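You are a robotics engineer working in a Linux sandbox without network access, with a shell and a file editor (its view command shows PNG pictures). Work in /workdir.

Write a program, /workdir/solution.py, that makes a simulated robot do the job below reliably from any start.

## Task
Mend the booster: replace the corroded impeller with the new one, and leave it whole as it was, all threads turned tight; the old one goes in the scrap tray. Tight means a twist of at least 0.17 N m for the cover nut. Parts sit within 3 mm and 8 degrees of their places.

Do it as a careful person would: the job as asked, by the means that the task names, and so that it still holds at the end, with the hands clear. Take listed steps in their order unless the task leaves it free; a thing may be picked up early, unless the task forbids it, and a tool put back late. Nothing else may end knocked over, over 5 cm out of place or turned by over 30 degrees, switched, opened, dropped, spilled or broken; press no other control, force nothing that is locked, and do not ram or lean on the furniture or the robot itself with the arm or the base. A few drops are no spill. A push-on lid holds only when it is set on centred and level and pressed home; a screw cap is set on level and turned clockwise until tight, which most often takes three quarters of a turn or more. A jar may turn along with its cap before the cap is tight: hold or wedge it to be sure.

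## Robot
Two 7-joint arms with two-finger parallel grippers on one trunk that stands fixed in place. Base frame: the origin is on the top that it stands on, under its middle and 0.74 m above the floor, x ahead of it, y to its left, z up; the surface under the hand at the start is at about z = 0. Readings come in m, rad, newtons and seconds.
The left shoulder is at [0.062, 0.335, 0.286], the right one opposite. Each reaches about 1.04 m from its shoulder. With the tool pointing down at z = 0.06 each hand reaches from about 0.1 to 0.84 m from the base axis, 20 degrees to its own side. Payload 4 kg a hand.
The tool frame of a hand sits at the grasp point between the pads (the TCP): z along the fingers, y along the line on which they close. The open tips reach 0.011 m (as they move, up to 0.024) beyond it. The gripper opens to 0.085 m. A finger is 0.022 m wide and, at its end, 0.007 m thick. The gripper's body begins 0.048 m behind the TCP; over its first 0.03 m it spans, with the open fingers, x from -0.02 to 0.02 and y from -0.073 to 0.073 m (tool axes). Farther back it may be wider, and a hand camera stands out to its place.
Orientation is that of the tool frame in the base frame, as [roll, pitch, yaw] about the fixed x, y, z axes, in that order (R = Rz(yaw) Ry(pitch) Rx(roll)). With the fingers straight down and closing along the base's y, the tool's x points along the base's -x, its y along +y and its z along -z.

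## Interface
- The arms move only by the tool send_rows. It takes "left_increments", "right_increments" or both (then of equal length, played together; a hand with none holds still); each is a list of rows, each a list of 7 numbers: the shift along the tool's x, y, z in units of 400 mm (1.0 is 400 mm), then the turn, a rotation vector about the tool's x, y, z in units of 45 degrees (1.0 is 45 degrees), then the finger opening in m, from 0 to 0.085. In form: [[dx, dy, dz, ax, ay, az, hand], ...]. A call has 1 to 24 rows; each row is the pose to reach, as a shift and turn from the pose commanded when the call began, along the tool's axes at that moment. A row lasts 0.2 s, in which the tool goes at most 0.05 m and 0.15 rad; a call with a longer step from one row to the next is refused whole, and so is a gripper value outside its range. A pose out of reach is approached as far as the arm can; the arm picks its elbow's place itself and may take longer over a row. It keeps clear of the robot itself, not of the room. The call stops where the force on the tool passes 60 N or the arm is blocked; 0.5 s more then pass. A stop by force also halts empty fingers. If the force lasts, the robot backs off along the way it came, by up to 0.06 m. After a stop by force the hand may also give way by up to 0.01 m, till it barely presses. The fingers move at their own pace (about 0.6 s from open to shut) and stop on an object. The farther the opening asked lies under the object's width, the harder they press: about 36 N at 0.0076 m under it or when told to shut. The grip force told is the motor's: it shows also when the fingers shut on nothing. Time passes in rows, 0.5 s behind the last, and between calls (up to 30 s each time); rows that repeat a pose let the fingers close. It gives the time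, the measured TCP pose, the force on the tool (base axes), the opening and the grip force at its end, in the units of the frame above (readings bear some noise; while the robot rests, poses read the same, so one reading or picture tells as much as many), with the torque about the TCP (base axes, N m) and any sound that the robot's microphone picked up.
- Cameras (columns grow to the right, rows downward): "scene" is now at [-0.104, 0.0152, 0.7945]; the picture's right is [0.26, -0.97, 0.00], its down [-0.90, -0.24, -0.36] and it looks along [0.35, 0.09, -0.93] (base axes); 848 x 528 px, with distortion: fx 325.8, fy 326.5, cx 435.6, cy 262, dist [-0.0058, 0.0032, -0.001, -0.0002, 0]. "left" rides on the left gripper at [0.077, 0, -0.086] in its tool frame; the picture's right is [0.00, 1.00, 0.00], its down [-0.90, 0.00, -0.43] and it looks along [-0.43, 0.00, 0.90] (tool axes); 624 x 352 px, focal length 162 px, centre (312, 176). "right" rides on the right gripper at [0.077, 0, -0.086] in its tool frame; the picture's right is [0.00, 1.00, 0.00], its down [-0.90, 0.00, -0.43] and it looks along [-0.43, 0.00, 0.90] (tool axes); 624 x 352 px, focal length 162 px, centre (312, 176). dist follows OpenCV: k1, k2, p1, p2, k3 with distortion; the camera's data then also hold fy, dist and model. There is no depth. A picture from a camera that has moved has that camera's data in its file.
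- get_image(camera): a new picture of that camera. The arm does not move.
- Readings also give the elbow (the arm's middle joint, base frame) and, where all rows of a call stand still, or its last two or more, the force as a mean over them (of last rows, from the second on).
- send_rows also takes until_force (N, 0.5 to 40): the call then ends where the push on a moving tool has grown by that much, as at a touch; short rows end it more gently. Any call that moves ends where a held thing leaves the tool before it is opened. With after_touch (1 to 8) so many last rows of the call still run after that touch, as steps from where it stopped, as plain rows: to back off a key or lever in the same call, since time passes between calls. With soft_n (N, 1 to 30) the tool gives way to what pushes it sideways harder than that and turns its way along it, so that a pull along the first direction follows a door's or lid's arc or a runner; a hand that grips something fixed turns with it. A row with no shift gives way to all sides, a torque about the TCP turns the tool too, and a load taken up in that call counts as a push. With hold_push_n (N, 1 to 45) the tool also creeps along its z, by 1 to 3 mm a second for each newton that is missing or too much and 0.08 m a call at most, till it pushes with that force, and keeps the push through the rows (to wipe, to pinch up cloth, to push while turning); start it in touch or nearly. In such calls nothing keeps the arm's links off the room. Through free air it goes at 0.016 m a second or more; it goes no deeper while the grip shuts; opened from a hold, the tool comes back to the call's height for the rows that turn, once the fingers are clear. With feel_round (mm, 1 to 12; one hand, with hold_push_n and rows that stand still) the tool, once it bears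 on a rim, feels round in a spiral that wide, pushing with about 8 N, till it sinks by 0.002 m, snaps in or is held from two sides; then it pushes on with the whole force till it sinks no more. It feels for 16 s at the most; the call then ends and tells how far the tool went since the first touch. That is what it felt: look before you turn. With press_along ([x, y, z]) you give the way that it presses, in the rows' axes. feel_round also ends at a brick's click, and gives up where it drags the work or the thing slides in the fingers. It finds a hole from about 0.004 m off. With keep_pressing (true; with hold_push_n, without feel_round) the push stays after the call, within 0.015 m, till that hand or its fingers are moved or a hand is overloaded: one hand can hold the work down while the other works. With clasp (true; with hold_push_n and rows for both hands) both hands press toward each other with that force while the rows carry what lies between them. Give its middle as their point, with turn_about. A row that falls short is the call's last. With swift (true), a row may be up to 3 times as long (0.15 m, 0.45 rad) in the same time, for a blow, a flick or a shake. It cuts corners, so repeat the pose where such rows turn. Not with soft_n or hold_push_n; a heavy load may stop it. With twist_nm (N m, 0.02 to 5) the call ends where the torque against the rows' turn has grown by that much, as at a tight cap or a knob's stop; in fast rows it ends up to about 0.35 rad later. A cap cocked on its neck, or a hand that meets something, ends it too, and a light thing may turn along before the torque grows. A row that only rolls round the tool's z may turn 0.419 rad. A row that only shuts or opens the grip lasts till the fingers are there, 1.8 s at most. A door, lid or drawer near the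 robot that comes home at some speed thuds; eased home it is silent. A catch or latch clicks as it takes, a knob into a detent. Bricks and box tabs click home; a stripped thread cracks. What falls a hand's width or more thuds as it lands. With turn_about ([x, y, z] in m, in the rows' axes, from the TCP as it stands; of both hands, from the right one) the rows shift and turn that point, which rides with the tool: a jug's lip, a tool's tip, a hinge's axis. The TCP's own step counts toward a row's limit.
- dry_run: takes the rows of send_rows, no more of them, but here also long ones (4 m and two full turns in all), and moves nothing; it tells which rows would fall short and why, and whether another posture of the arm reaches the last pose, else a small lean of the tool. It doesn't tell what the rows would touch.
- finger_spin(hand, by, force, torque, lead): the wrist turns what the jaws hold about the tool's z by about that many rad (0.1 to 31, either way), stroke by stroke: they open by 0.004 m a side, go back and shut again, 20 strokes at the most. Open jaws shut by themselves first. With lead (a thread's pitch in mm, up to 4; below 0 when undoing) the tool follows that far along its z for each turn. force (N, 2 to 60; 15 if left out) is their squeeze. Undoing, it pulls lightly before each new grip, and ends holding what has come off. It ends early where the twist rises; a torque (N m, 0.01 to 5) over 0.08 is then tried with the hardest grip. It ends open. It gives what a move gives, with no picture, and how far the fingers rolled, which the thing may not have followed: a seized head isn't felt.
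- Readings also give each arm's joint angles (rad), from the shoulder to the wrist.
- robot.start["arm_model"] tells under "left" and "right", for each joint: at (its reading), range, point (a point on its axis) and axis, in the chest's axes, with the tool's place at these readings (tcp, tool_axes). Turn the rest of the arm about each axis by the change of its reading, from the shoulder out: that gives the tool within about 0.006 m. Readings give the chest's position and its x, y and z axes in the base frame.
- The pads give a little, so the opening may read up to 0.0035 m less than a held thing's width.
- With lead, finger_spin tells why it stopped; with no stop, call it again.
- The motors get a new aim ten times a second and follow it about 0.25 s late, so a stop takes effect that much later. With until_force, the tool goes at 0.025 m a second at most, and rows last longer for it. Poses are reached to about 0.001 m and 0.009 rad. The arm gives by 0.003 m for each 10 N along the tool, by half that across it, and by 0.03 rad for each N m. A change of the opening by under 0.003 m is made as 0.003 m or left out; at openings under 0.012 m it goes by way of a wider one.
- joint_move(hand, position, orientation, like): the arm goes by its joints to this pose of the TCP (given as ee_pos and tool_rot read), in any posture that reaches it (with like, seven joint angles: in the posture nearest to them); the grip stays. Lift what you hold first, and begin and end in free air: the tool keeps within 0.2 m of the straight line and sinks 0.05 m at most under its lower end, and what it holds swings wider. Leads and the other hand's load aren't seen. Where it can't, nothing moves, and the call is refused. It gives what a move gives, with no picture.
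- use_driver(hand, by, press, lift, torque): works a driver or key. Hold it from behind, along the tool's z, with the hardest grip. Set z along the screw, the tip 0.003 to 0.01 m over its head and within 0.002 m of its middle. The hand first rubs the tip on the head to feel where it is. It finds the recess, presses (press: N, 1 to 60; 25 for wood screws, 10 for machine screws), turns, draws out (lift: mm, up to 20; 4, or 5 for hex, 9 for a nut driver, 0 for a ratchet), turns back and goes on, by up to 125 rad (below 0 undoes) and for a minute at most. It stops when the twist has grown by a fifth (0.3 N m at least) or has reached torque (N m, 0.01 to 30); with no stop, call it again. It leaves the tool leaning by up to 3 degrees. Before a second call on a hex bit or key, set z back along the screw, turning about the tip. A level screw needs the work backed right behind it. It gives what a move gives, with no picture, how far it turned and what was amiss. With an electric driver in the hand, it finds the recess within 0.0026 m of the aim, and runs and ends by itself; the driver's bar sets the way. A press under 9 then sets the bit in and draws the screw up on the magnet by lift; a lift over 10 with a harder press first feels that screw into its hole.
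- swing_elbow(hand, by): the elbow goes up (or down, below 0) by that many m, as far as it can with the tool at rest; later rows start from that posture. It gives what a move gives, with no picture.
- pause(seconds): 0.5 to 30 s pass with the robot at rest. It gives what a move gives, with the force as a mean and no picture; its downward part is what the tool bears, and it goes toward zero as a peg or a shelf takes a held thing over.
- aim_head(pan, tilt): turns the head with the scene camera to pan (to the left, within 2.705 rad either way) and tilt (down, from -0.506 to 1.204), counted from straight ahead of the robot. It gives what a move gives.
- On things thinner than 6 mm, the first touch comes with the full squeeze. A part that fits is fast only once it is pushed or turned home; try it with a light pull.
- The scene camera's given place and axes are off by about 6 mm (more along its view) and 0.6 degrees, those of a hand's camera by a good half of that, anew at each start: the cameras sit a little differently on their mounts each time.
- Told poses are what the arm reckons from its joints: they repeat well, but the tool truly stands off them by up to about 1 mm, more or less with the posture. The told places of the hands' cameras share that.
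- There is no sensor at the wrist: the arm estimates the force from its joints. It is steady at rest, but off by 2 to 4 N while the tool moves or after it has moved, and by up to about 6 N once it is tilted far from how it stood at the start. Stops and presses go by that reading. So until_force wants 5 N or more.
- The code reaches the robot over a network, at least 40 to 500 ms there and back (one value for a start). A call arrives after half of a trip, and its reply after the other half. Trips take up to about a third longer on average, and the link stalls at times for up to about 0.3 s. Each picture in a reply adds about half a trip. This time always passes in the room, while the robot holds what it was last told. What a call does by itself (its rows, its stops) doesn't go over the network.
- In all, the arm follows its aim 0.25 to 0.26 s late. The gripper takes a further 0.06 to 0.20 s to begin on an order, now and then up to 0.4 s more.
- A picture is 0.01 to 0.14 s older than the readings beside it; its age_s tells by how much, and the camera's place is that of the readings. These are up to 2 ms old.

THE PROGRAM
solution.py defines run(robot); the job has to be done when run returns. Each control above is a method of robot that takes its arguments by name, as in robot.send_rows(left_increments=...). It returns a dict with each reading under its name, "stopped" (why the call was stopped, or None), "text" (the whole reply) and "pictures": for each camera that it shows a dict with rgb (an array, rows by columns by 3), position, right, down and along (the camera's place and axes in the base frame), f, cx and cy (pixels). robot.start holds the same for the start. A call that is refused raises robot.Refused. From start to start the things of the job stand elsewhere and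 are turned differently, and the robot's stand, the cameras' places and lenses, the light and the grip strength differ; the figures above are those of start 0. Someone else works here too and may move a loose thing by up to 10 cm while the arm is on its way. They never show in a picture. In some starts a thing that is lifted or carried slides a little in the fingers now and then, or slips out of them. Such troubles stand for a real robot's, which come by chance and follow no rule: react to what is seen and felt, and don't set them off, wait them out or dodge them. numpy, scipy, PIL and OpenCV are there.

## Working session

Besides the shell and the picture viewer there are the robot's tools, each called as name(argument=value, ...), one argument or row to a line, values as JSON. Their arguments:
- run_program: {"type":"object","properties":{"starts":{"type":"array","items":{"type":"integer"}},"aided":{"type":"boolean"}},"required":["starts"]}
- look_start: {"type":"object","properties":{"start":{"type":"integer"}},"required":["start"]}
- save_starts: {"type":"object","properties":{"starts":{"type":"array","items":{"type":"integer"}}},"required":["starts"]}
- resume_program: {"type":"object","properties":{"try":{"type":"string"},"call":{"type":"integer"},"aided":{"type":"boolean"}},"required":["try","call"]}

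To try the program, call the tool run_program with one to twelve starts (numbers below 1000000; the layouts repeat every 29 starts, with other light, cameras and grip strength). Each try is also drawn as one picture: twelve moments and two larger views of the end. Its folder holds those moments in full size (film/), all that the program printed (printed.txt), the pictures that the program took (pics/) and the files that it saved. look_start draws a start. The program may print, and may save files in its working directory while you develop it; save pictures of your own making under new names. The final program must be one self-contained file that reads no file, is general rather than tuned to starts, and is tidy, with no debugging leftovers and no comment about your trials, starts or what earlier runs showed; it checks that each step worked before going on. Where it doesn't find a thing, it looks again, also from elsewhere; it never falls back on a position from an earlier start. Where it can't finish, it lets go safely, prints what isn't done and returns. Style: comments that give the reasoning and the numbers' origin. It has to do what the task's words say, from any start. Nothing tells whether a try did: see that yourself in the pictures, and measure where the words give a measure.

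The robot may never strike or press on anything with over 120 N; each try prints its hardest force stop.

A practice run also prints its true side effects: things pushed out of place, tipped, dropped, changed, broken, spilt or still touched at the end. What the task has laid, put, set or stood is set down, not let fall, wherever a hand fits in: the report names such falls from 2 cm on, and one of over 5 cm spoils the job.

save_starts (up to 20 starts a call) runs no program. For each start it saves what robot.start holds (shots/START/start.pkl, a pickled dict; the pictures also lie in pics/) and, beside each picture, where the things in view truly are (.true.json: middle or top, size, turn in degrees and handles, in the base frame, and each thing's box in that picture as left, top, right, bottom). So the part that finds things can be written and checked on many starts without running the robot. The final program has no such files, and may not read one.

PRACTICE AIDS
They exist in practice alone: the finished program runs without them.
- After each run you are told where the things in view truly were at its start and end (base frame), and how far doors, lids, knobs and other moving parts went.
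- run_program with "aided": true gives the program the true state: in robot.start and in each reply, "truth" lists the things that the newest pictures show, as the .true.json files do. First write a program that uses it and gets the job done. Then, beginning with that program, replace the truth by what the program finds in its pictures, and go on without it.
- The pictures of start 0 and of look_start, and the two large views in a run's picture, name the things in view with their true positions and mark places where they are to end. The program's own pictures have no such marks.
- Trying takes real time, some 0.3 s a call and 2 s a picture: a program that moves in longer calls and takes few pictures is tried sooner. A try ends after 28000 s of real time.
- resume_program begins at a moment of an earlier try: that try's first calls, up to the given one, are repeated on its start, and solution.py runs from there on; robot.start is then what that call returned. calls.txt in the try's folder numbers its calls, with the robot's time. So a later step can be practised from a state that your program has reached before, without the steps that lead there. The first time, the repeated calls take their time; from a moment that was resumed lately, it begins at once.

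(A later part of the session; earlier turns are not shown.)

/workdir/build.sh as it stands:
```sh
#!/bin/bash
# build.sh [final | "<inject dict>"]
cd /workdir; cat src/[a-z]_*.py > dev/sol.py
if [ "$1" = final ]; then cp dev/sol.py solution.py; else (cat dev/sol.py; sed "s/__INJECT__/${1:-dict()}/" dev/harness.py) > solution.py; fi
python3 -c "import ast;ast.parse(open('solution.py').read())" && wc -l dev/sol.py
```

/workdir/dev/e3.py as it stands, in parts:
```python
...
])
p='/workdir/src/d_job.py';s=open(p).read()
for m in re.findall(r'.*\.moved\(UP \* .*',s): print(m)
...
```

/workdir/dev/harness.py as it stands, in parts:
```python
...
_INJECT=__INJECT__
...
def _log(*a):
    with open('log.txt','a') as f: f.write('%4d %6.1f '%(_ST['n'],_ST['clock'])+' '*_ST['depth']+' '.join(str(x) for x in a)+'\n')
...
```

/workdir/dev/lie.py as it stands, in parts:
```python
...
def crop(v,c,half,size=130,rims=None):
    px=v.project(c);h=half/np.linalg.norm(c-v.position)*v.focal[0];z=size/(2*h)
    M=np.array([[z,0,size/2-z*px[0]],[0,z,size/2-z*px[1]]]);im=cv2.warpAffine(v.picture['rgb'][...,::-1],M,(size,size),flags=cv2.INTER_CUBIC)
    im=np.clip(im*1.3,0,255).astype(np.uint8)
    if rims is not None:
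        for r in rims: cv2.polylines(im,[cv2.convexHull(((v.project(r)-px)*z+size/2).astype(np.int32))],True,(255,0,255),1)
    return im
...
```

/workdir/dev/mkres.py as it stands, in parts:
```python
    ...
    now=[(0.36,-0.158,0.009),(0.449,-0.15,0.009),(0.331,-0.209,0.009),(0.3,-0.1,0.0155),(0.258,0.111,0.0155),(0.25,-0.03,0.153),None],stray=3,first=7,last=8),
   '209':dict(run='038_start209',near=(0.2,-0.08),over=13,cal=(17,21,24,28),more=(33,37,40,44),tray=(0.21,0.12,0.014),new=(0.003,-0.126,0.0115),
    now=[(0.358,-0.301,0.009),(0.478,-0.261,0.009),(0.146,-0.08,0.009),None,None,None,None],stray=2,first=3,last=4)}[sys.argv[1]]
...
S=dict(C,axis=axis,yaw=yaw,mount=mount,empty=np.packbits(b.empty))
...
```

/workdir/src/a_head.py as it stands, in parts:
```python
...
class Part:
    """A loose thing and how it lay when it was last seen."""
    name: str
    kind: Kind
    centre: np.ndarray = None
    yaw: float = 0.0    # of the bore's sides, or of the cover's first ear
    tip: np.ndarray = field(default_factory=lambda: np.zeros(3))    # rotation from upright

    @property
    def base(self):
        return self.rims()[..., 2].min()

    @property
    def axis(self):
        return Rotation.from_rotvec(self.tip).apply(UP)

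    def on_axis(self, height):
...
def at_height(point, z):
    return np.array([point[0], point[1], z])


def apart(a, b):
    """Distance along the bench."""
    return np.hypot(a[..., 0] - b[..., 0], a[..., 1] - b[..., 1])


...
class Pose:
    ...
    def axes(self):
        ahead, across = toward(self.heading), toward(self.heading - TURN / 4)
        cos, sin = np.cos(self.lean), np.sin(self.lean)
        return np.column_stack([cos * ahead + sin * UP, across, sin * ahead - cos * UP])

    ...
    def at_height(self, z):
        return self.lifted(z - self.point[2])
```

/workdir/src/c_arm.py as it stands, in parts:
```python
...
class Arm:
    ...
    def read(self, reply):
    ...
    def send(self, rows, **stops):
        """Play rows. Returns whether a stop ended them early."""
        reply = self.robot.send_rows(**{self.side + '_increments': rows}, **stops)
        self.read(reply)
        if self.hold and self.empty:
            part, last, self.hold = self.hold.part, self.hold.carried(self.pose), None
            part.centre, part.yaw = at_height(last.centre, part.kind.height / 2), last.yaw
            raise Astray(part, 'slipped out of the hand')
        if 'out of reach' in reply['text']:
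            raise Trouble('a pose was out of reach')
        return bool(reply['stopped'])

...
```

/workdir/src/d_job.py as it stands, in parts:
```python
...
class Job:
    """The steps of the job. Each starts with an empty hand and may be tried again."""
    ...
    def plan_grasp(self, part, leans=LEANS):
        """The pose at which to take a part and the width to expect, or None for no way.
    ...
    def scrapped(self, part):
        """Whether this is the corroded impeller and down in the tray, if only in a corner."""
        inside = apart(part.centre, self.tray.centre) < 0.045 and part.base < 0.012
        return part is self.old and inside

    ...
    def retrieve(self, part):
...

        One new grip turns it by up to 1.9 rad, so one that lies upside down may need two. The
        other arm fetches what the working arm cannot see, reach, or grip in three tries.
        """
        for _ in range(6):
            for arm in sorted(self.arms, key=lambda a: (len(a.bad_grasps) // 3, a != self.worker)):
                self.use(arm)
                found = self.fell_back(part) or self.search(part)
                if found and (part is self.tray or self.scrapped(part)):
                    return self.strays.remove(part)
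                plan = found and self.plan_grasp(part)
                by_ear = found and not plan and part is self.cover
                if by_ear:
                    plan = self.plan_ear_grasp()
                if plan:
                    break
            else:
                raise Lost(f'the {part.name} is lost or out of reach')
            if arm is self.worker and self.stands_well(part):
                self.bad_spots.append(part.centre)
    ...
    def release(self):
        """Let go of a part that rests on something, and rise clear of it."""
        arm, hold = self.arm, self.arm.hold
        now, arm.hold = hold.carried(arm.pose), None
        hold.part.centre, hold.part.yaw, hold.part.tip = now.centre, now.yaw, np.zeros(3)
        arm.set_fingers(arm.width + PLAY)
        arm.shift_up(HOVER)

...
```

```bash
cd /workdir && ls runs/052_start231/pics | grep png | sort -n | tr '\n' ' '; cat runs/052_start231/pics/405_right.json; echo; grep -n get_image runs/052_start231/calls.txt | awk '{print $1,$2}' | cut -d: -f2 | tr '\n' ';'; echo; cat dev/harness.py; cat dev/resume_tail.py; cat dev/drops.py
```

```text
000_left.png 000_right.png 000_scene.png 012_right.png 016_right.png 020_right.png 023_right.png 027_right.png 032_right.png 035_right.png 039_right.png 042_right.png 046_right.png 233_right.png 237_right.png 241_right.png 247_right.png 251_right.png 255_right.png 259_right.png 280_right.png 284_right.png 288_right.png 293_right.png 298_right.png 303_right.png 307_right.png 327_right.png 331_right.png 335_right.png 339_right.png 343_right.png 347_right.png 352_right.png 372_right.png 376_right.png 381_right.png 386_right.png 390_right.png 395_right.png 399_right.png 405_right.png 421_right.png 425_right.png 430_right.png 435_right.png 439_right.png 443_right.png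 447_right.png 451_right.png 457_right.png 470_right.png 477_right.png 481_right.png 490_right.png 495_right.png 499_right.png 504_right.png 515_right.png 519_right.png 523_right.png 529_right.png 533_right.png 537_right.png 541_right.png 547_right.png 555_right.png 559_right.png 568_right.png 573_right.png 577_right.png 619_right.png 627_right.png 631_right.png 672_right.png 677_right.png 687_right.png 691_right.png 695_right.png 700_right.png 704_right.png 708_right.png 712_right.png 717_right.png 724_right.png 728_right.png {"position": [0.2519, -0.0522, 0.2988], "right": [1.0, -0.0087, -0.0044], "down": [-0.006, -0.9042, 0.4271], "along": [-0.0077, -0.4271, -0.9042], "f": 161.6, "cx": 312.0, "cy": 176.0, "age_s": 0.027}
9 21.0;12 26.5;15 30.9;18 35.2;21 39.5;25 45.9;28 48.7;31 52.2;34 55.0;37 58.4;194 456.0;198 460.0;202 464.4;207 473.1;211 478.8;215 484.3;219 489.7;238 553.1;242 557.5;246 561.9;251 570.7;255 575.2;260 583.4;264 588.0;282 645.6;286 650.1;290 654.4;294 661.6;298 667.5;302 673.4;306 679.8;325 747.5;329 751.8;333 756.1;338 764.8;342 769.9;347 777.9;351 782.6;356 811.3;372 836.2;376 840.7;380 844.9;385 853.8;389 859.3;393 863.8;397 869.8;401 883.6;406 891.0;419 914.0;426 923.3;430 930.3;438 940.9;443 948.5;447 956.6;452 961.0;463 980.2;467 984.6;471 988.9;476 997.0;480 1001.6;484 1007.1;488 1012.6;494 1042.0;501 1051.5;505 1061.2;514 1072.3;519 1079.5;523 1088.9;563 1214.7;570 1223.6;574 1232.5;614 1342.3;619 1349.3;628 1364.6;632 1369.0;636 1373.5;641 1382.8;645 1389.1;649 1393.6;653 1399.1;658 1412.2;665 1420.9;669 1430.0;



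# ======================= DEV HARNESS
import pickle as _pk, traceback as _tb, time as _time
_INJECT=__INJECT__
_ST={'truth':None,'clock':0,'n':0,'pics':[],'depth':0,'job':None,'path':0,'lie':[]}
np.set_printoptions(precision=4,suppress=True,linewidth=200)
def _log(*a):
    with open('log.txt','a') as f: f.write('%4d %6.1f '%(_ST['n'],_ST['clock'])+' '*_ST['depth']+' '.join(str(x) for x in a)+'\n')
def _fmt(x):
    if isinstance(x,Part): return '<%s %s %.1f%s>'%(x.name,None if x.centre is None else np.round(x.centre,4),np.degrees(x.yaw),' axis %s'%np.round(x.axis,2) if x.tip.any() else '')
    if isinstance(x,Pose): return '(%s h%.2f l%.2f)'%(np.round(x.point,3),x.heading,x.lean)
    if isinstance(x,(float,np.floating)): return '%.3f'%x
    if isinstance(x,(list,View,set)): return '..'
    if isinstance(x,Arm): return x.side
    if isinstance(x,np.ndarray) and x.size>6: return '..'
    if isinstance(x,tuple): return '('+','.join(_fmt(y) for y in x)+')'
    return str(x)
_NAMES={'cover':'pump cover'}
def _true(part):
    n='cover nut' if part.kind is NUT else _NAMES.get(part.name,part.name)
    T=[t for t in (_ST['truth'] or []) if t['name']==n and 'centre' in t]
    if not T or part.centre is None: return 'no truth'
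    t=min(T,key=lambda t:np.linalg.norm(np.array(t['centre'])-part.centre));c=np.array(t['centre'])
    if part.kind is COVER: c=c+0.0107*toward(np.radians(t['yaw']+90))
    return 'TRUE d=%s yaw %s tilt %s'%(np.round((part.centre-c)*1e3,1),t['yaw'],t.get('tilt'))
def _wrap(cls,name,after=None):
    f=getattr(cls,name)
    def g(self,*a,**k):
        if cls is Job: _ST['job']=self
        _log('>',name,*[_fmt(x) for x in a]);_ST['depth']+=1
        try: r=f(self,*a,**k)
        except (Trouble,_ST['Refused']) as e:
            if not getattr(e,'_seen',0):
                e._seen=1;_log('!!',name,type(e).__name__,e);print(_ST['n'],str(e)[4:],end='; ')
            raise
        finally: _ST['depth']-=1
        if r is not None or after: _log('<',name,_fmt(r),after(self,*a) if after else '')
        return r
    setattr(cls,name,g)
for _n in 'survey search pick grip check_hold see_in_hand put_aside set_down unscrew start_nut is_tight screw_on lift_cover scrap_old lay_in_tray fit back_off plan_grasp stroke comes_free retrieve final_check fell_back'.split():
    if hasattr(Job,_n): _wrap(Job,_n)
_wrap(Job,'spot_again',lambda s,p,v:_fmt(p)+_true(p))
_wrap(Job,'study')
_ch=Job.check_hold
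def _ch2(self):
    _ch(self);_ST['checked']=self.arm.hold
Job.check_hold=_ch2
_wrap(Arm,'park')
_m=measure
def measure(view,part,reach):
    t0=part.centre+UP*part.kind.height/2
    top,yaw,c=FITS[part.kind](view,t0,reach);r=_m(view,part,reach)
    _log('measure',part.name,'c=%.2f'%c,'d',np.round((top-t0)[:2]*1e3,2),'dyaw %.1f'%np.degrees(fold(yaw-part.yaw,part.kind.period)),_fmt(r),_true(r or part));return r
_fl=fit_lie
def fit_lie(views,part,hidden):
    def pk(p): return dict(name=p.name,centre=p.centre.copy(),yaw=p.yaw,tip=p.tip.copy())
    _ST['lie'].append(dict(n=_ST['n'],part=pk(part),others=[],hidden=hidden,calls=[v._n for v in views],widths=[v._w for v in views],mount=_ST['job'].arm.mount,axis=_ST['job'].axis,truth=_ST['truth']))
    t=_time.process_time();r=_fl(views,part,hidden);_log('fit_lie',len(views),_fmt(r),'base %.4f'%r[0].base,_true(r[0]),'%.1fs'%(_time.process_time()-t));return r
_lk=Arm.look
def _look(self):
    v=_lk(self);v._n=_ST['n'];v._w=self.width;return v
Arm.look=_look
_c=calibrate
def calibrate(*a):
    r=_c(*a);_log('calibrate',r);return r
class _Proxy:
    def __init__(s,r):
        s._r=r;s.start=r.start;s.Refused=r.Refused
        s.rng=np.random.default_rng(int(abs(r.start['pictures']['scene']['position'][0])*1e7)+_INJECT.get('seed',0));s.hold=None;s.left=None;s.done={}
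    def inject(s,k,side):
        job=_ST['job'];hold=job and job.arm and job.arm.hold
        if not hold: s.hold=None;return
        if s.hold is not hold.part:
            s.hold=hold.part;key='nut' if hold.part.kind is NUT else hold.part.name.split()[0]
            s.left=s.rng.uniform(*_INJECT.get('span',(0.05,0.2))) if s.rng.random()<_INJECT.get(key,0) and s.done.get(hold.part.name,0)<_INJECT.get('max',1) else None
        if s.left is None or len(k)>1: return
        if _INJECT.get('late') and _ST.get('checked') is not hold: return
        rows=np.array(k[side+'_increments']);path=np.cumsum(np.linalg.norm(np.diff(np.vstack([np.zeros(3),rows[:,:3]*0.4]),axis=0),axis=1))
        if path[-1]<s.left+_INJECT.get('tail',0.02): s.left-=path[-1];return
        i=int(np.searchsorted(path,s.left));rows=rows[:i+3].copy();rows[i:,6]=min(job.arm.width+0.02,0.085);s.left=None
        s.done[hold.part.name]=s.done.get(hold.part.name,0)+1
        s._r.send_rows(**{side+'_increments':rows.tolist()});_log('INJECT',hold.part.name);print('INJ',end=' ')
        k[side+'_increments']=[[0,0,0,0,0,0,0.0]]
    def __getattr__(s,name):
        f=getattr(s._r,name)
        def g(**k):
            _ST['n']+=1
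            if name=='send_rows':
                side=[x for x in k if x.endswith('increments')][0].split('_')[0]
                if _INJECT: s.inject(k,side)
            try: r=f(**k)
            except s.Refused as e:
                _log('REFUSED',name,str(e)[:300]);raise
            if name=='get_image':
                _ST['truth']=r.get('truth');_log('pic',k['camera'])
                _ST['pics'].append((_ST['n'],r.get('truth')))
            elif name=='dry_run':
                if 'fall short' in r['text']: _log('dry',r['text'][:200].replace('\n',' '))
            elif name in('send_rows','joint_move'):
                if name=='joint_move': side=k['hand'];k={side+'_increments':[],'jm':1}
                _ST['clock']=r['clock'];t=r['text']
                extra=[l[:220] for l in t.split('\n') if not l.startswith(('left','right','chest','head','clock')) and l.strip()]
                rot=Rotation.from_euler('xyz',r[side+'_tool_rot']).as_matrix()
                _log('go',side[0],len(k[side+'_increments']),np.array(r[side+'_ee_pos']),'h%.3f'%np.arctan2(rot[0,1],-rot[1,1]),'F',r[side+'_contact_force'],'Tz',r[side+'_wrist_torque'][2],'w',r[side+'_grip_width'],r[side+'_grasp_force'],'q7',r[side+'_joint angles'][6],'el',r[side+'_elbow'][2],{a:b for a,b in k.items() if not a.endswith('increments')} or '',*extra,'Q',np.round(r[side+'_joint angles'],2).tolist())
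            return r
        return g
_run=run
def run(robot):
    _ST['Refused']=robot.Refused
    try: _run(_Proxy(robot))
    except Exception:
        _log(_tb.format_exc());print(_tb.format_exc()[-600:])
    _pk.dump(_ST['pics'],open('truths.pkl','wb'));_pk.dump(_ST['lie'],open('lie.pkl','wb'));print('clock',_ST['clock'])


# ---- resumed state
for _n in ('plan_ear_grasp','let_dangle'): _wrap(Job,_n)
def run(robot):
    import json,glob
    from PIL import Image
    _ST['Refused']=robot.Refused
    robot.start['arm_model']={'left':{'point':[0,[0.062,0.335,0.0]]},'right':{'point':[0,[0.062,-0.335,0.0]]}}
    robot.start.setdefault('pictures',{}).setdefault('scene',{'position':[0.1,0,0]})
    S=_pk.loads(_STATE)
    job=Job(_Proxy(robot));job.worker=job.arm=arm=job.arms[1];_ST['job']=job
    job.axis,arm.mount,job.pipes=S['axis'],S['mount'],0.0
    job.bench=b=Bench(job.axis,0.0,[a.shoulder for a in job.arms],job.parts)
    b.empty=np.unpackbits(S['empty'])[:b.empty.size].reshape(b.empty.shape).astype(bool)
    yaw=arm.unwound(S['yaw']+TURN/2,job.axis,TURN/3)+TURN/2
    for nut,stud in zip(job.nuts,circle(STUD_CIRCLE,3,yaw)): job.note_seat(nut,job.axis+stud,NUT_SEAT,0.0)
    job.note_seat(job.cover,job.axis,COVER_SEAT,yaw);job.note_seat(job.old,job.axis,IMPELLER_SEAT,0.0);job.seats[job.new]=replace(job.old,kind=NEW_IMPELLER)
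    job.tray.centre,job.new.centre=np.array(S['tray']),np.array(S['new']);b.carve([],[job.tray,job.new])
    for part,c in zip(job.parts,S['now']):
        if c is not None: part.centre=np.array(c)
    job.strays.add(job.parts[S['stray']])
    try:
        for name,step in list(job.steps())[S['first']:S['last']]:
            t=job.attempt(step);print(name,t)
            if t: break
    except Exception:
        _log(_tb.format_exc());print(_tb.format_exc()[-600:])
    _pk.dump(_ST['pics'],open('truths.pkl','wb'));_pk.dump(_ST['lie'],open('lie.pkl','wb'));print('clock',_ST['clock'])
import sys,glob,pickle,re,numpy as np
for d in sorted(sum([glob.glob('/workdir/runs/%s_start*'%a) for a in sys.argv[1:]],[])):
    L=open(d+'/log.txt').read().split('\n');T=pickle.load(open(d+'/truths.pkl','rb'))
    for i,l in enumerate(L):
        if '!!' in l and 'slipped out' in l:
            n=int(l.split()[0]);nm='cover nut' if ' nut' in l else 'pump cover' if 'cover' in l else 'new impeller' if 'new' in l else 'corroded impeller'
            g=[x for x in L[:i] if ' go ' in x][-2:]
            print(d[-7:],n,nm)
            for x in g: print('    ',re.sub(r' +',' ',re.sub(r' F \[.*?\] Tz \S+| q7 \S+ el \S+','',x))[:130])
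            seen={}
            for c,t in T:
                if n<c<n+25:
                    for k in t or []:
                        if k['name']==nm: seen[tuple(k['centre'])]=(k['yaw'],k.get('tilt'))
            print('    ',seen)
```

```bash
cd /workdir && sed -n 352,402p runs/052_start231/calls.txt | tr '\n' ';'; python3 - <<'E'
import json
for n in (405,421,425,430,457):
    j=json.load(open('runs/052_start231/pics/%d_right.json'%n));print(n,j['position'],j['along'])
E
grep -l "dropped" runs/*/printed.txt 2>/dev/null | head; ls runs | tr '\n' ' ' | cut -c1-200
```

```text
352 802.1 s dry_run;353 806.9 s send_rows;354 810.1 s send_rows;355 811.2 s pause;356 811.3 s get_image;357 812.2 s send_rows;358 813.0 s send_rows;359 813.9 s send_rows;360 816.3 s send_rows;361 817.5 s send_rows;362 819.3 s send_rows;363 819.5 s dry_run;364 822.2 s send_rows;365 823.2 s send_rows;366 827.6 s send_rows;367 829.2 s joint_move;368 830.7 s send_rows;369 830.8 s dry_run;370 835.0 s send_rows;371 836.1 s pause;372 836.2 s get_image;373 837.4 s dry_run;374 839.5 s send_rows;375 840.5 s pause;376 840.7 s get_image;377 841.6 s dry_run;378 843.7 s send_rows;379 844.8 s pause;380 844.9 s get_image;381 845.8 s dry_run;382 850.6 s send_rows;383 852.5 s send_rows;384 853.7 s pause;385 853.8 s get_image;386 854.0 s dry_run;387 858.1 s send_rows;388 859.2 s pause;389 859.3 s get_image;390 859.5 s dry_run;391 862.6 s send_rows;392 863.7 s pause;393 863.8 s get_image;394 864.1 s dry_run;395 868.5 s send_rows;396 869.6 s pause;397 869.8 s get_image;398 877.7 s dry_run;399 882.3 s send_rows;400 883.4 s pause;401 883.6 s get_image;402 884.1 s dry_run;405 [0.2519, -0.0522, 0.2988] [-0.0077, -0.4271, -0.9042]
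421 [0.2797, 0.1081, 0.4241] [-0.1896, -0.3871, -0.9024]
425 [0.3456, 0.0112, 0.4262] [-0.2746, -0.3309, -0.9028]
430 [0.395, 0.0991, 0.4251] [-0.269, -0.3385, -0.9017]
457 [0.353, -0.3191, 0.1504] [-0.6201, 0.3547, -0.6997]
003_start3 004_start3 005_start3 006_start3 007_start3 008_start17 008_start20 008_start3 009_start3 010_start3 011_start3 012_start3 013_start0 013_start21 013_start5 015_start20 015_start3 015_start
```

```bash
cd /workdir && cp -r src dev/src_052 && python3 - <<'E'
def sub(f,a,b):
    s=open(f).read();assert s.count(a)==1,(f,a,s.count(a));open(f,'w').write(s.replace(a,b))
sub('src/a_head.py',"""    tip: np.ndarray = field(default_factory=lambda: np.zeros(3))    # rotation from upright
""","""    tip: np.ndarray = field(default_factory=lambda: np.zeros(3))    # rotation from upright
    fallen: bool = False    # whether it has slipped out of the hand since it was last set down
""")
sub('src/c_arm.py',"""            part.centre, part.yaw = at_height(last.centre, part.kind.height / 2), last.yaw
""","""            part.centre, part.yaw = at_height(last.centre, part.kind.height / 2), last.yaw
            part.fallen = True
""")
sub('src/d_job.py',"""                if found and (part is self.tray or self.scrapped(part)):
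                    return self.strays.remove(part)
                plan = found and self.plan_grasp(part)
""","""                plan = found and part is not self.tray and self.plan_grasp(part)
                # The old impeller is to be laid in the tray, so one that has merely fallen into
                # it is taken up again, unless the fingers cannot get at it there.
                again = part.fallen and plan and len(arm.bad_grasps) < 4
                if found and (part is self.tray or self.scrapped(part) and not again):
                    return self.strays.remove(part)
""")
sub('src/d_job.py',"""        hold.part.centre, hold.part.yaw, hold.part.tip = now.centre, now.yaw, np.zeros(3)
""","""        hold.part.centre, hold.part.yaw, hold.part.tip = now.centre, now.yaw, np.zeros(3)
        hold.part.fallen = False
""")
E
cat dev/lie.py | head -40; python3 - <<'E'
import json,glob
f=sorted(glob.glob('/workdir/shots/*/pics/*scene*.true.json'))[0];print(f)
for t in json.load(open(f)) if isinstance(json.load(open(f)),list) else json.load(open(f)).get('things',[]):
    if any(k in t['name'] for k in ('cover','tray','scrap','impeller')): print(t)
E
python3 -c "
from PIL import Image
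a=Image.open('runs/052_start231/pics/490_right.png').crop((232,60,392,220)).resize((480,480),Image.LANCZOS)
b=Image.open('runs/052_start231/pics/443_right.png').crop((212,60,412,260)).resize((480,480),Image.LANCZOS)
c=Image.open('runs/052_start231/pics/298_right.png').crop((232,100,392,260)).resize((480,480),Image.LANCZOS)
im=Image.new('RGB',(1440,480));[im.paste(x,(480*i,0)) for i,x in enumerate((a,b,c))];im.save('v/a.png')"
```

```text
import sys;sys.path.insert(0,'/workdir/dev')
from data import *;from sol import *
np.set_printoptions(precision=3,suppress=True,linewidth=200)
def kind_of(n): return NUT if 'nut' in n else COVER if 'cover' in n else NEW_IMPELLER if 'new' in n else OLD_IMPELLER
def mk(d): return Part(d['name'],kind_of(d['name']),d['centre'],d['yaw'],d['tip'])
def cases(*runs):
    for r in runs:
        for d in sorted(glob.glob('/workdir/runs/%s*'%r)):
            if not os.path.exists(d+'/lie.pkl'): continue
            run=os.path.basename(d);T=dict(pickle.load(open(d+'/truths.pkl','rb')));seen=[]
            for e in pickle.load(open(d+'/lie.pkl','rb')):
                p=mk(e['part']);nm='cover nut' if p.kind is NUT else 'pump cover' if p.kind is COVER else p.name
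                ts=[t for c in e['calls'] for t in (T[c] or []) if t['name']==nm]
                t=min(ts,key=lambda t:np.linalg.norm(np.array(t['centre'])-p.centre)) if ts else None
                key=(nm,tuple(np.round(p.centre/0.012)),t and (t['yaw'],t.get('tilt')))
                if key in seen: continue
                seen.append(key)
                yield run,e,p,[mk(o) for o in e['others']],t,lambda e=e,run=run:[View(cpic(run,c),e['mount'],w) for c,w in zip(e['calls'],e['widths'])]
def crop(v,c,half,size=130,rims=None):
    px=v.project(c);h=half/np.linalg.norm(c-v.position)*v.focal[0];z=size/(2*h)
    M=np.array([[z,0,size/2-z*px[0]],[0,z,size/2-z*px[1]]]);im=cv2.warpAffine(v.picture['rgb'][...,::-1],M,(size,size),flags=cv2.INTER_CUBIC)
    im=np.clip(im*1.3,0,255).astype(np.uint8)
    if rims is not None:
        for r in rims: cv2.polylines(im,[cv2.convexHull(((v.project(r)-px)*z+size/2).astype(np.int32))],True,(255,0,255),1)
    return im
if __name__=='__main__':
    for run,e,p,o,t,views in cases(*sys.argv[1:]): print(run,e['n'],p.name,p.centre,len(e['calls']),t and (t['centre'],t['yaw'],t.get('tilt')),t and t.get('size'))
/workdir/shots/0/pics/000_scene.true.json
{'name': 'new impeller', 'centre': [0.057, -0.104, 0.012], 'size': [0.058, 0.058, 0.023], 'yaw': 173.0, 'tilt': 0, 'foot_top_z': [0.0, 0.023], 'box': [487, 322, 511, 347]}
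{'name': 'pump cover', 'centre': [0.189, -0.08, 0.166], 'size': [0.118, 0.111, 0.031], 'yaw': -90.0, 'tilt': 0, 'foot_top_z': [0.15, 0.181], 'box': [489, 236, 541, 284]}
{'name': 'cover nut', 'centre': [0.227, -0.127, 0.167], 'size': [0.025, 0.025, 0.018], 'yaw': -90.0, 'tilt': 0, 'foot_top_z': [0.158, 0.176], 'box': [532, 240, 545, 254]}
{'name': 'cover nut', 'centre': [0.227, -0.033, 0.167], 'size': [0.025, 0.025, 0.018], 'yaw': -90.0, 'tilt': 0, 'foot_top_z': [0.158, 0.176], 'box': [489, 230, 502, 243]}
{'name': 'cover nut', 'centre': [0.146, -0.08, 0.167], 'size': [0.025, 0.025, 0.018], 'yaw': -90.0, 'tilt': 0, 'foot_top_z': [0.158, 0.176], 'box': [504, 269, 517, 283]}
{'name': 'booster scrap', 'top': [0.21, 0.12, 0.004], 'size': [0.124, 0.104], 'yaw': -90.0}
{'name': 'scrap tray', 'centre': [0.21, 0.12, 0.014], 'size': [0.13, 0.11, 0.028], 'yaw': -90.0, 'tilt': 0, 'foot_top_z': [0.0, 0.028], 'box': [397, 230, 455, 280]}
```

View /workdir/v/a.png

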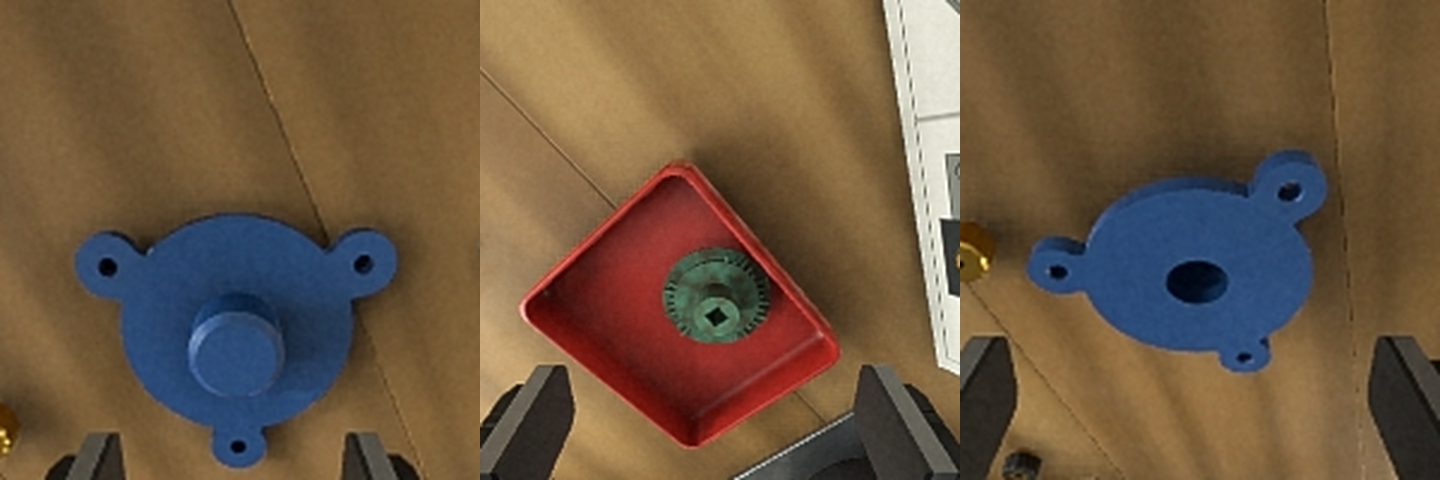

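```bash
cd /workdir && python3 - <<'E'
import json,numpy as np
for n in (573,627,677,495):
    j=json.load(open('runs/052_start231/pics/%d_right.json'%n));p,r,d,a=[np.array(j[k]) for k in('position','right','down','along')]
    x=-0.9*d-0.43*a;z=-0.43*d+0.9*a
    print(n,np.round(p-0.077*x+0.086*z,3))
E
```

```text
573 [ 0.41  -0.21   0.031]
627 [ 0.349 -0.27   0.031]
677 [ 0.469 -0.249  0.032]
495 [ 0.584 -0.257  0.044]
```

```bash
cd /workdir && python3 - <<'E'
s=open('dev/mkres.py').read()
s=s.replace("   '209':dict(","""   '231':dict(run='052_start231',near=(0.25,-0.13),over=12,cal=(16,20,23,27),more=(32,35,39,42,46),tray=(0.26,0.07,0.014),new=(0.246,-0.26,0.0115),
    now=[(0.41,-0.21,0.009),(0.349,-0.27,0.009),(0.469,-0.249,0.009),(0.584,-0.257,0.0155),(0.27,0.07,0.0115),None,None],stray=4,first=5,last=6),
   '209':dict(""")
open('dev/mkres.py','w').write(s)
s=open('dev/resume_tail.py').read()
s=s.replace("job.strays.add(job.parts[S['stray']])","job.strays.add(job.parts[S['stray']]);job.parts[S['stray']].fallen=True")
open('dev/resume_tail.py','w').write(s)
E
cd dev && python3 mkres.py 231 && tail -c 300 ../solution.py | head -c 100
```

```text
1653 dev/sol.py
t0d8dPH2KqywCFngrX6IhjaNWgAop0AZ9hniVpV7RsVvNZvoUuqGdgIBoOyCNJ+IJpF+gZVhKFn60tB9T2yWJYDJT5IN1l6SRhl2
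```

resume_program(
  try="052_start231",
  call=367,
  aided=true,
)

```text
start 231: the program ran to its end; ended at 904 s after 50 calls; force stops 0; side effects: booster worn was dropped, not set down; picture: runs/053_start231/film.png
truly, at the start (base frame, m): new impeller middle [0.246, -0.26, 0.012], turned -48.0 degrees; pump cover middle [0.239, -0.13, 0.166], turned -90.0 degrees; cover nut middle [0.277, -0.177, 0.167], turned -90.0 degrees; cover nut middle [0.277, -0.083, 0.167], turned -90.0 degrees; cover nut middle [0.196, -0.13, 0.167], turned -90.0 degrees; booster scrap top [0.26, 0.07, 0.004], turned -90.0 degrees; leaflet middle [0.511, 0.109, 0.133], turned -110.0 degrees; thumb nut middle [0.339, -0.442, 0.008], turned -90.0 degrees; thumb nut middle [0.396, -0.442, 0.008], turned -90.0 degrees; thumb nut middle [0.282, -0.442, 0.008], turned -90.0 degrees; white slat middle [0.331, -0.585, 0.033], turned -90.0 degrees; green slat middle [0.373, -0.585, 0.033], turned -90.0 degrees; white slat middle [0.289, -0.585, 0.033], turned -90.0 degrees; white slat middle [0.415, -0.585, 0.033], turned -90.0 degrees; thumb nut middle [0.225, -0.442, 0.008], turned -90.0 degrees; green slat middle [0.247, -0.585, 0.033], turned -90.0 degrees
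truly, at the end (base frame, m): new impeller middle [0.246, -0.26, 0.012], turned -48.0 degrees; pump cover middle [0.594, -0.256, 0.016], turned 95.0 degrees; cover nut middle [0.35, -0.27, 0.009], turned -40.0 degrees; cover nut middle [0.469, -0.249, 0.009], turned -14.0 degrees; cover nut middle [0.41, -0.21, 0.009], turned -15.0 degrees; corroded impeller middle [0.261, 0.068, 0.016], turned 76.0 degrees; booster scrap top [0.26, 0.068, 0.004], turned -90.0 degrees; scrap tray middle [0.26, 0.068, 0.014], turned -90.0 degrees; leaflet middle [0.511, 0.109, 0.133], turned -110.0 degrees
lay the corroded impeller in the tray None
clock 902.4
```

```bash
cd /workdir && ./build.sh final >/dev/null; sed -e 's/ Q \[.*//' -e 's/ q7 \S* el \S*//' runs/053_start231/log.txt | grep -v -E " pic |> plan_grasp" | cut -c1-190 | tail -62
```

```text
   0    0.0 > retrieve <corroded impeller [0.27   0.07   0.0115] 0.0>
   0    0.0  > fell_back <corroded impeller [0.27   0.07   0.0115] 0.0>
   0    0.0  < fell_back False 
   0    0.0  > search <corroded impeller [0.27   0.07   0.0115] 0.0>
   1  831.1   go r 1 [ 0.388  -0.435   0.4252] h-0.299 F [0.2, 0.1, 1.4] Tz 0.18 w 0.0851 0.1 
   3  835.4   go r 17 [0.2674 0.0694 0.3387] h1.101 F [0.2, -2.0, 0.4] Tz 0.06 w 0.0851 0.1 
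   7  839.9   go r 7 [ 0.3202 -0.0165  0.3402] h0.890 F [-0.3, -0.4, 0.5] Tz 0.08 w 0.0851 0.0 
  11  844.3   go r 7 [0.3701 0.0704 0.3396] h0.922 F [0.0, -0.3, 0.9] Tz -0.03 w 0.0851 0.0 
  13  844.3   > study <corroded impeller [0.27   0.07   0.0115] 0.0> <corroded impeller [0.2782 0.0659 0.0115] 0.0>
  15  851.6    go r 21 [0.1936 0.0631 0.3396] h-3.104 F [-0.1, 0.6, 0.0] Tz 0.07 w 0.0851 0.1 
  16  853.5    go r 6 [0.2338 0.0649 0.1038] h-3.111 F [0.5, -0.3, 0.9] Tz 0.12 w 0.0851 0.1 
  20  859.0    go r 17 [0.2695 0.1095 0.1035] h1.778 F [0.4, -1.9, 0.8] Tz 0.06 w 0.0851 0.1 
  24  864.4    go r 17 [0.2732 0.0634 0.1135] h0.379 F [0.3, -0.1, -0.6] Tz 0.09 w 0.0851 0.0 
  28  870.0    go r 17 [0.2755 0.0707 0.1141] h-1.023 F [-0.6, -0.5, 0.7] Tz 0.03 w 0.0851 0.0 
  30  870.0    fit_lie 4 (<corroded impeller [0.278  0.0663 0.0142] 18.1 axis [ 0.08 -0.05  1.  ]>,0.841) base 0.0000 TRUE d=[-0.   0.3 -1.8] yaw -3.0 tilt 0 4.2s
  30  870.0   < study (<corroded impeller [0.278  0.0663 0.0142] 18.1 axis [ 0.08 -0.05  1.  ]>,0.841) 
  30  870.0  < search True 
  31  870.0  < plan_grasp (([0.278 0.066 0.038] h-0.26 l0.00),0.021) 
  32  878.6  go r 11 [0.2779 0.0654 0.0974] h-0.263 F [-0.1, -0.2, 1.1] Tz 0.04 w 0.0411 0.0 
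  32  878.6  > grip <corroded impeller [0.278  0.0663 0.0142] 18.1 axis [ 0.08 -0.05  1.  ]> ([0.278 0.066 0.038] h-0.26 l0.00) 0.021
  33  879.4   go r 1 [0.2786 0.0668 0.0978] h-0.265 F [0.1, -0.5, 1.1] Tz 0.1 w 0.0411 0.1 
  34  880.2   go r 1 [0.2782 0.0659 0.0976] h-0.265 F [0.4, -0.3, 1.3] Tz 0.18 w 0.0411 0.0 
  35  883.8   go r 15 [0.2788 0.0654 0.0375] h-0.263 F [-0.6, -1.0, -0.8] Tz 0.13 w 0.0411 0.1 {'until_force': 10}
  36  885.0   go r 1 [0.2788 0.0655 0.0376] h-0.263 F [-0.4, -1.1, -0.3] Tz 0.13 w 0.022 35.2 
  36  885.0  > lay_in_tray
  38  890.0   go r 21 [0.247  0.044  0.2147] h1.110 F [0.3, -0.6, -1.6] Tz -0.03 w 0.022 35.2 
  39  890.8   go r 1 [0.2467 0.043  0.2141] h1.121 F [0.8, -0.8, -1.0] Tz 0.0 w 0.022 34.6 
  41  890.8   > spot_again <scrap tray [0.26  0.07  0.014] 0.0> ..
  41  890.8   < spot_again True <scrap tray [0.2601 0.0667 0.014 ] 0.0>TRUE d=[ 0.1 -1.3 -0. ] yaw -90.0 tilt 0
  41  890.8   > set_down .. ..
  43  895.0    go r 10 [0.2589 0.0636 0.0787] h1.110 F [0.8, 0.0, -1.3] Tz 0.21 w 0.022 34.8 
  44  898.2    go r 13 [0.2607 0.0663 0.0377] h1.110 F [-0.7, -1.4, 1.4] Tz 0.08 w 0.022 35.0 {'until_force': 6} stopped in row 13 (right hand): the force on the tool changed by as much as w
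  45  899.4    go r 1 [0.2607 0.0663 0.0376] h1.110 F [-0.5, -0.9, 0.4] Tz 0.07 w 0.0361 0.1 
  46  900.6    go r 3 [0.2577 0.0623 0.0979] h1.110 F [0.1, -0.7, -0.7] Tz -0.04 w 0.0361 0.0 
  46  900.6   < set_down True 
  46  900.6 > scrap_old
  48  902.4  go r 5 [0.2616 0.0675 0.1148] h1.112 F [0.0, -1.0, -0.1] Tz 0.09 w 0.0361 0.0 
  50  902.4  > spot_again <corroded impeller [0.2613 0.0674 0.0155] 96.7> ..
  50  902.4  < spot_again True <corroded impeller [0.2626 0.071  0.0155] 96.7>TRUE d=[ 1.6  3.  -0.5] yaw 76.0 tilt 0
```

```bash
cd /workdir && python3 - <<'E'
from PIL import Image,ImageDraw
ns=[233,237,241,247,251,255,259,280,284,288,293,298,303,307,327,331,335,339,343,347,352,372,376,381,386,390,395,399]
W,H,c=214,150,7
im=Image.new('RGB',(W*c,H*4))
for k,n in enumerate(ns):
    i=Image.open('runs/052_start231/pics/%d_right.png'%n).crop((132,30,492,282)).resize((W,H),Image.LANCZOS);ImageDraw.Draw(i).text((2,2),str(n),fill=(255,255,0));im.paste(i,(k%c*W,k//c*H))
im.save('v/a.png')
E
sed -n 176,352p runs/052_start231/calls.txt | sed -e 's/send_rows/s/' -e 's/dry_run/d/' -e 's/get_image/IMG/' -e 's/pause/p/' -e 's/ s / /' | tr '\n' ';'
```

```text
176 425.2 s;177 428.2 s;178 429.2 s;179 430.5 s;180 434.7 s;181 435.5 s;182 437.9 s;183 438.9 s;184 440.7 s;185 441.1 d;186 442.3 s;187 443.3 s;188 447.3 s;189 450.0 joint_move;190 451.5 s;191 451.6 d;192 454.8 s;193 455.9 p;194 456.0 IMG;195 456.8 d;196 458.8 s;197 459.9 p;198 460.0 IMG;199 461.1 d;200 463.2 s;201 464.3 p;202 464.4 IMG;203 465.6 d;204 470.4 s;205 471.9 s;206 473.0 p;207 473.1 IMG;208 473.3 d;209 477.5 s;210 478.6 p;211 478.8 IMG;212 479.0 d;213 483.1 s;214 484.2 p;215 484.3 IMG;216 484.5 d;217 488.5 s;218 489.6 p;219 489.7 IMG;220 512.1 d;221 517.0 s;222 518.6 s;223 519.4 s;224 523.2 s;225 524.9 s;226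 526.8 d;227 531.9 s;228 536.8 s;229 538.1 s;230 542.1 s;231 543.1 s;232 544.3 s;233 545.5 s;234 545.7 d;235 550.5 s;236 551.9 s;237 553.0 p;238 553.1 IMG;239 554.3 d;240 556.3 s;241 557.4 p;242 557.5 IMG;243 558.6 d;244 560.7 s;245 561.8 p;246 561.9 IMG;247 563.0 d;248 567.8 s;249 569.5 s;250 570.6 p;251 570.7 IMG;252 570.9 d;253 574.0 s;254 575.1 p;255 575.2 IMG;256 575.4 d;257 580.3 s;258 582.1 s;259 583.2 p;260 583.4 IMG;261 583.6 d;262 586.8 s;263 587.9 p;264 588.0 IMG;265 606.6 d;266 611.2 s;267 612.0 s;268 615.6 s;269 617.3 s;270 618.6 d;271 623.5 s;272 628.4 s;273 630.2 s;274 633.2 s;275 634.2 s;276 635.4 s;277 636.8 s;278 636.9 d;279 641.8 s;280 644.4 s;281 645.5 p;282 645.6 IMG;283 646.8 d;284 648.8 s;285 650.0 p;286 650.1 IMG;287 651.1 d;288 653.1 s;289 654.2 p;290 654.4 IMG;291 655.5 d;292 660.4 s;293 661.5 p;294 661.6 IMG;295 661.8 d;296 666.3 s;297 667.4 p;298 667.5 IMG;299 667.7 d;300 672.2 s;301 673.3 p;302 673.4 IMG;303 673.7 d;304 678.6 s;305 679.7 p;306 679.8 IMG;307 704.5 d;308 709.4 s;309 710.6 s;310 711.4 s;311 715.2 s;312 716.5 s;313 718.3 d;314 723.4 s;315 728.2 s;316 731.0 s;317 735.1 s;318 736.2 s;319 737.4 s;320 738.6 s;321 738.8 d;322 743.6 s;323 746.2 s;324 747.3 p;325 747.5 IMG;326 748.6 d;327 750.6 s;328 751.7 p;329 751.8 IMG;330 752.9 d;331 754.9 s;332 756.0 p;333 756.1 IMG;334 757.2 d;335 762.1 s;336 763.6 s;337 764.7 p;338 764.8 IMG;339 765.0 d;340 768.6 s;341 769.7 p;342 769.9 IMG;343 770.0 d;344 774.9 s;345 776.7 s;346 777.8 p;347 777.9 IMG;348 778.1 d;349 781.4 s;350 782.5 p;351 782.6 IMG;352 802.1 d;
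```

View /workdir/v/a.png

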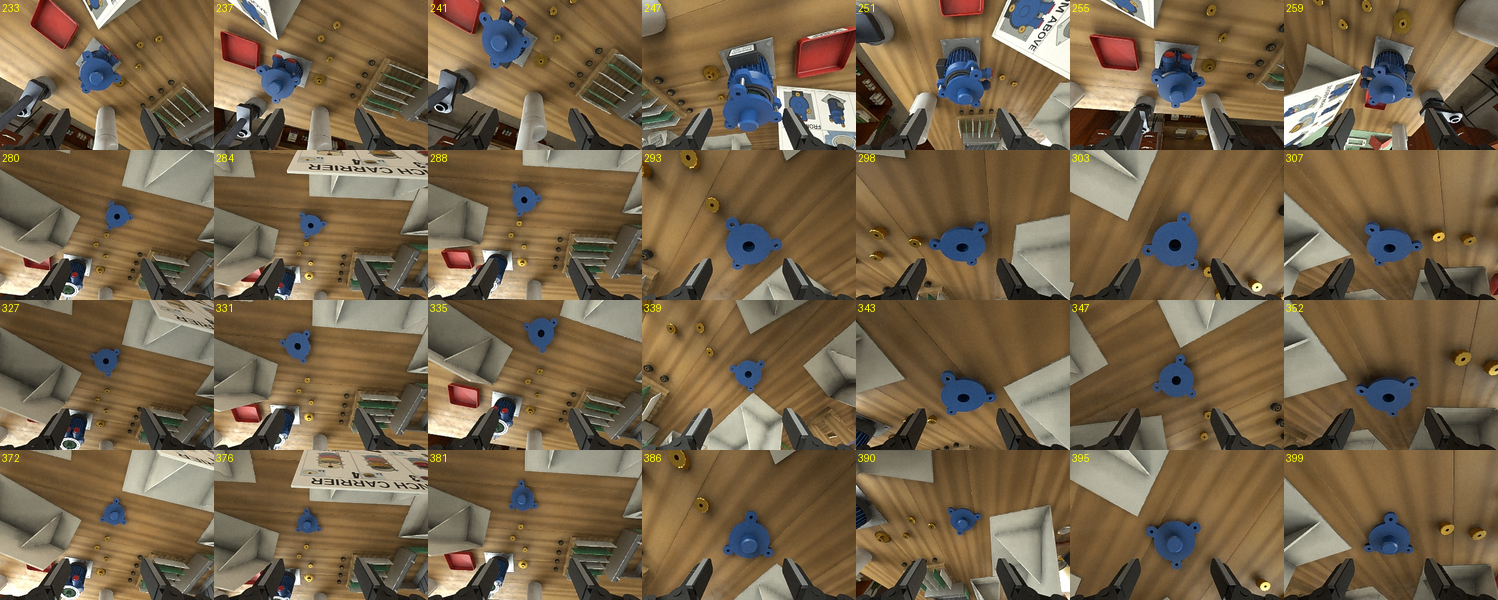

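```bash
cd /workdir && python3 - <<'E'
s=open('dev/mkres.py').read()
s=s.replace("   '209':dict(","""   '231b':dict(run='052_start231',near=(0.25,-0.13),over=12,cal=(16,20,23,27),more=(32,35,39,42,46),tray=(0.26,0.07,0.014),new=(0.246,-0.26,0.0115),
    now=[(0.41,-0.21,0.009),(0.349,-0.27,0.009),(0.469,-0.249,0.009),(0.265,-0.136,0.0155),None,None,None],stray=3,first=4,last=5),
   '209':dict(""")
open('dev/mkres.py','w').write(s)
s=open('dev/harness.py').read()
s=s.replace("""        if s.hold is not hold.part:
""","""        if _INJECT.get('tray') and hold.part is job.old and not s.done.get('tray') and apart(job.arm.pose.point,job.tray.centre)<0.06 and job.arm.pose.point[2]>0.12:
            s.done['tray']=1;d=job.arm.axes.T@(at_height(job.tray.centre-job.arm.pose.point,0)+at_height(s.rng.uniform(-0.03,0.03,2),0))/0.4
            s._r.send_rows(**{side+'_increments':[[*(d*f),0,0,0,0.0] for f in (0.33,0.67,1,1)]+[[*d,0,0,0,0.05]]*3});_log('INJECT tray');print('INJ',end=' ')
            k[side+'_increments']=[[0,0,0,0,0,0,0.0]];return
        if s.hold is not hold.part:
""")
s=s.replace("_run=run\n","""if _INJECT.get('stop'):
    _steps=Job.steps
    Job.steps=lambda self:list(_steps(self))[:_INJECT['stop']]
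_run=run
""")
open('dev/harness.py','w').write(s)
E
cd dev && python3 mkres.py 231b
```

```text
1653 dev/sol.py
```

resume_program(
  try="052_start231",
  call=189,
  aided=true,
)

```text
start 231: the program ran to its end; ended at 761 s after 142 calls; force stops 0; side effects: none; picture: runs/054_start231/film.png
truly, at the start (base frame, m): new impeller middle [0.246, -0.26, 0.012], turned -48.0 degrees; pump cover middle [0.239, -0.13, 0.166], turned -90.0 degrees; cover nut middle [0.277, -0.177, 0.167], turned -90.0 degrees; cover nut middle [0.277, -0.083, 0.167], turned -90.0 degrees; cover nut middle [0.196, -0.13, 0.167], turned -90.0 degrees; booster scrap top [0.26, 0.07, 0.004], turned -90.0 degrees; leaflet middle [0.511, 0.109, 0.133], turned -110.0 degrees; thumb nut middle [0.339, -0.442, 0.008], turned -90.0 degrees; thumb nut middle [0.396, -0.442, 0.008], turned -90.0 degrees; thumb nut middle [0.282, -0.442, 0.008], turned -90.0 degrees; white slat middle [0.331, -0.585, 0.033], turned -90.0 degrees; green slat middle [0.373, -0.585, 0.033], turned -90.0 degrees; white slat middle [0.289, -0.585, 0.033], turned -90.0 degrees; white slat middle [0.415, -0.585, 0.033], turned -90.0 degrees; thumb nut middle [0.225, -0.442, 0.008], turned -90.0 degrees; green slat middle [0.247, -0.585, 0.033], turned -90.0 degrees
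truly, at the end (base frame, m): new impeller middle [0.246, -0.26, 0.012], turned -48.0 degrees; pump cover middle [0.569, -0.29, 0.016], turned 29.0 degrees; cover nut middle [0.35, -0.27, 0.009], turned -40.0 degrees; cover nut middle [0.469, -0.249, 0.009], turned -14.0 degrees; cover nut middle [0.41, -0.21, 0.009], turned -15.0 degrees; corroded impeller middle [0.25, -0.13, 0.153], turned -90.0 degrees; booster scrap top [0.26, 0.07, 0.004], turned -90.0 degrees; thumb nut middle [0.396, -0.442, 0.008], turned -90.0 degrees; thumb nut middle [0.339, -0.442, 0.008], turned -90.0 degrees; leaflet middle [0.776, -0.475, 0.133], turned 90.0 degrees; white slat middle [0.415, -0.585, 0.033], turned -90.0 degrees; thumb nut middle [0.282, -0.442, 0.008], turned -90.0 degrees; green slat middle [0.373, -0.585, 0.033], turned -90.0 degrees; white slat middle [0.331, -0.585, 0.033], turned -90.0 degrees; thumb nut middle [0.225, -0.442, 0.008], turned -90.0 degrees; slat board middle [0.31, -0.585, 0.009], turned -90.0 degrees
take the cover off None
clock 733.6
```

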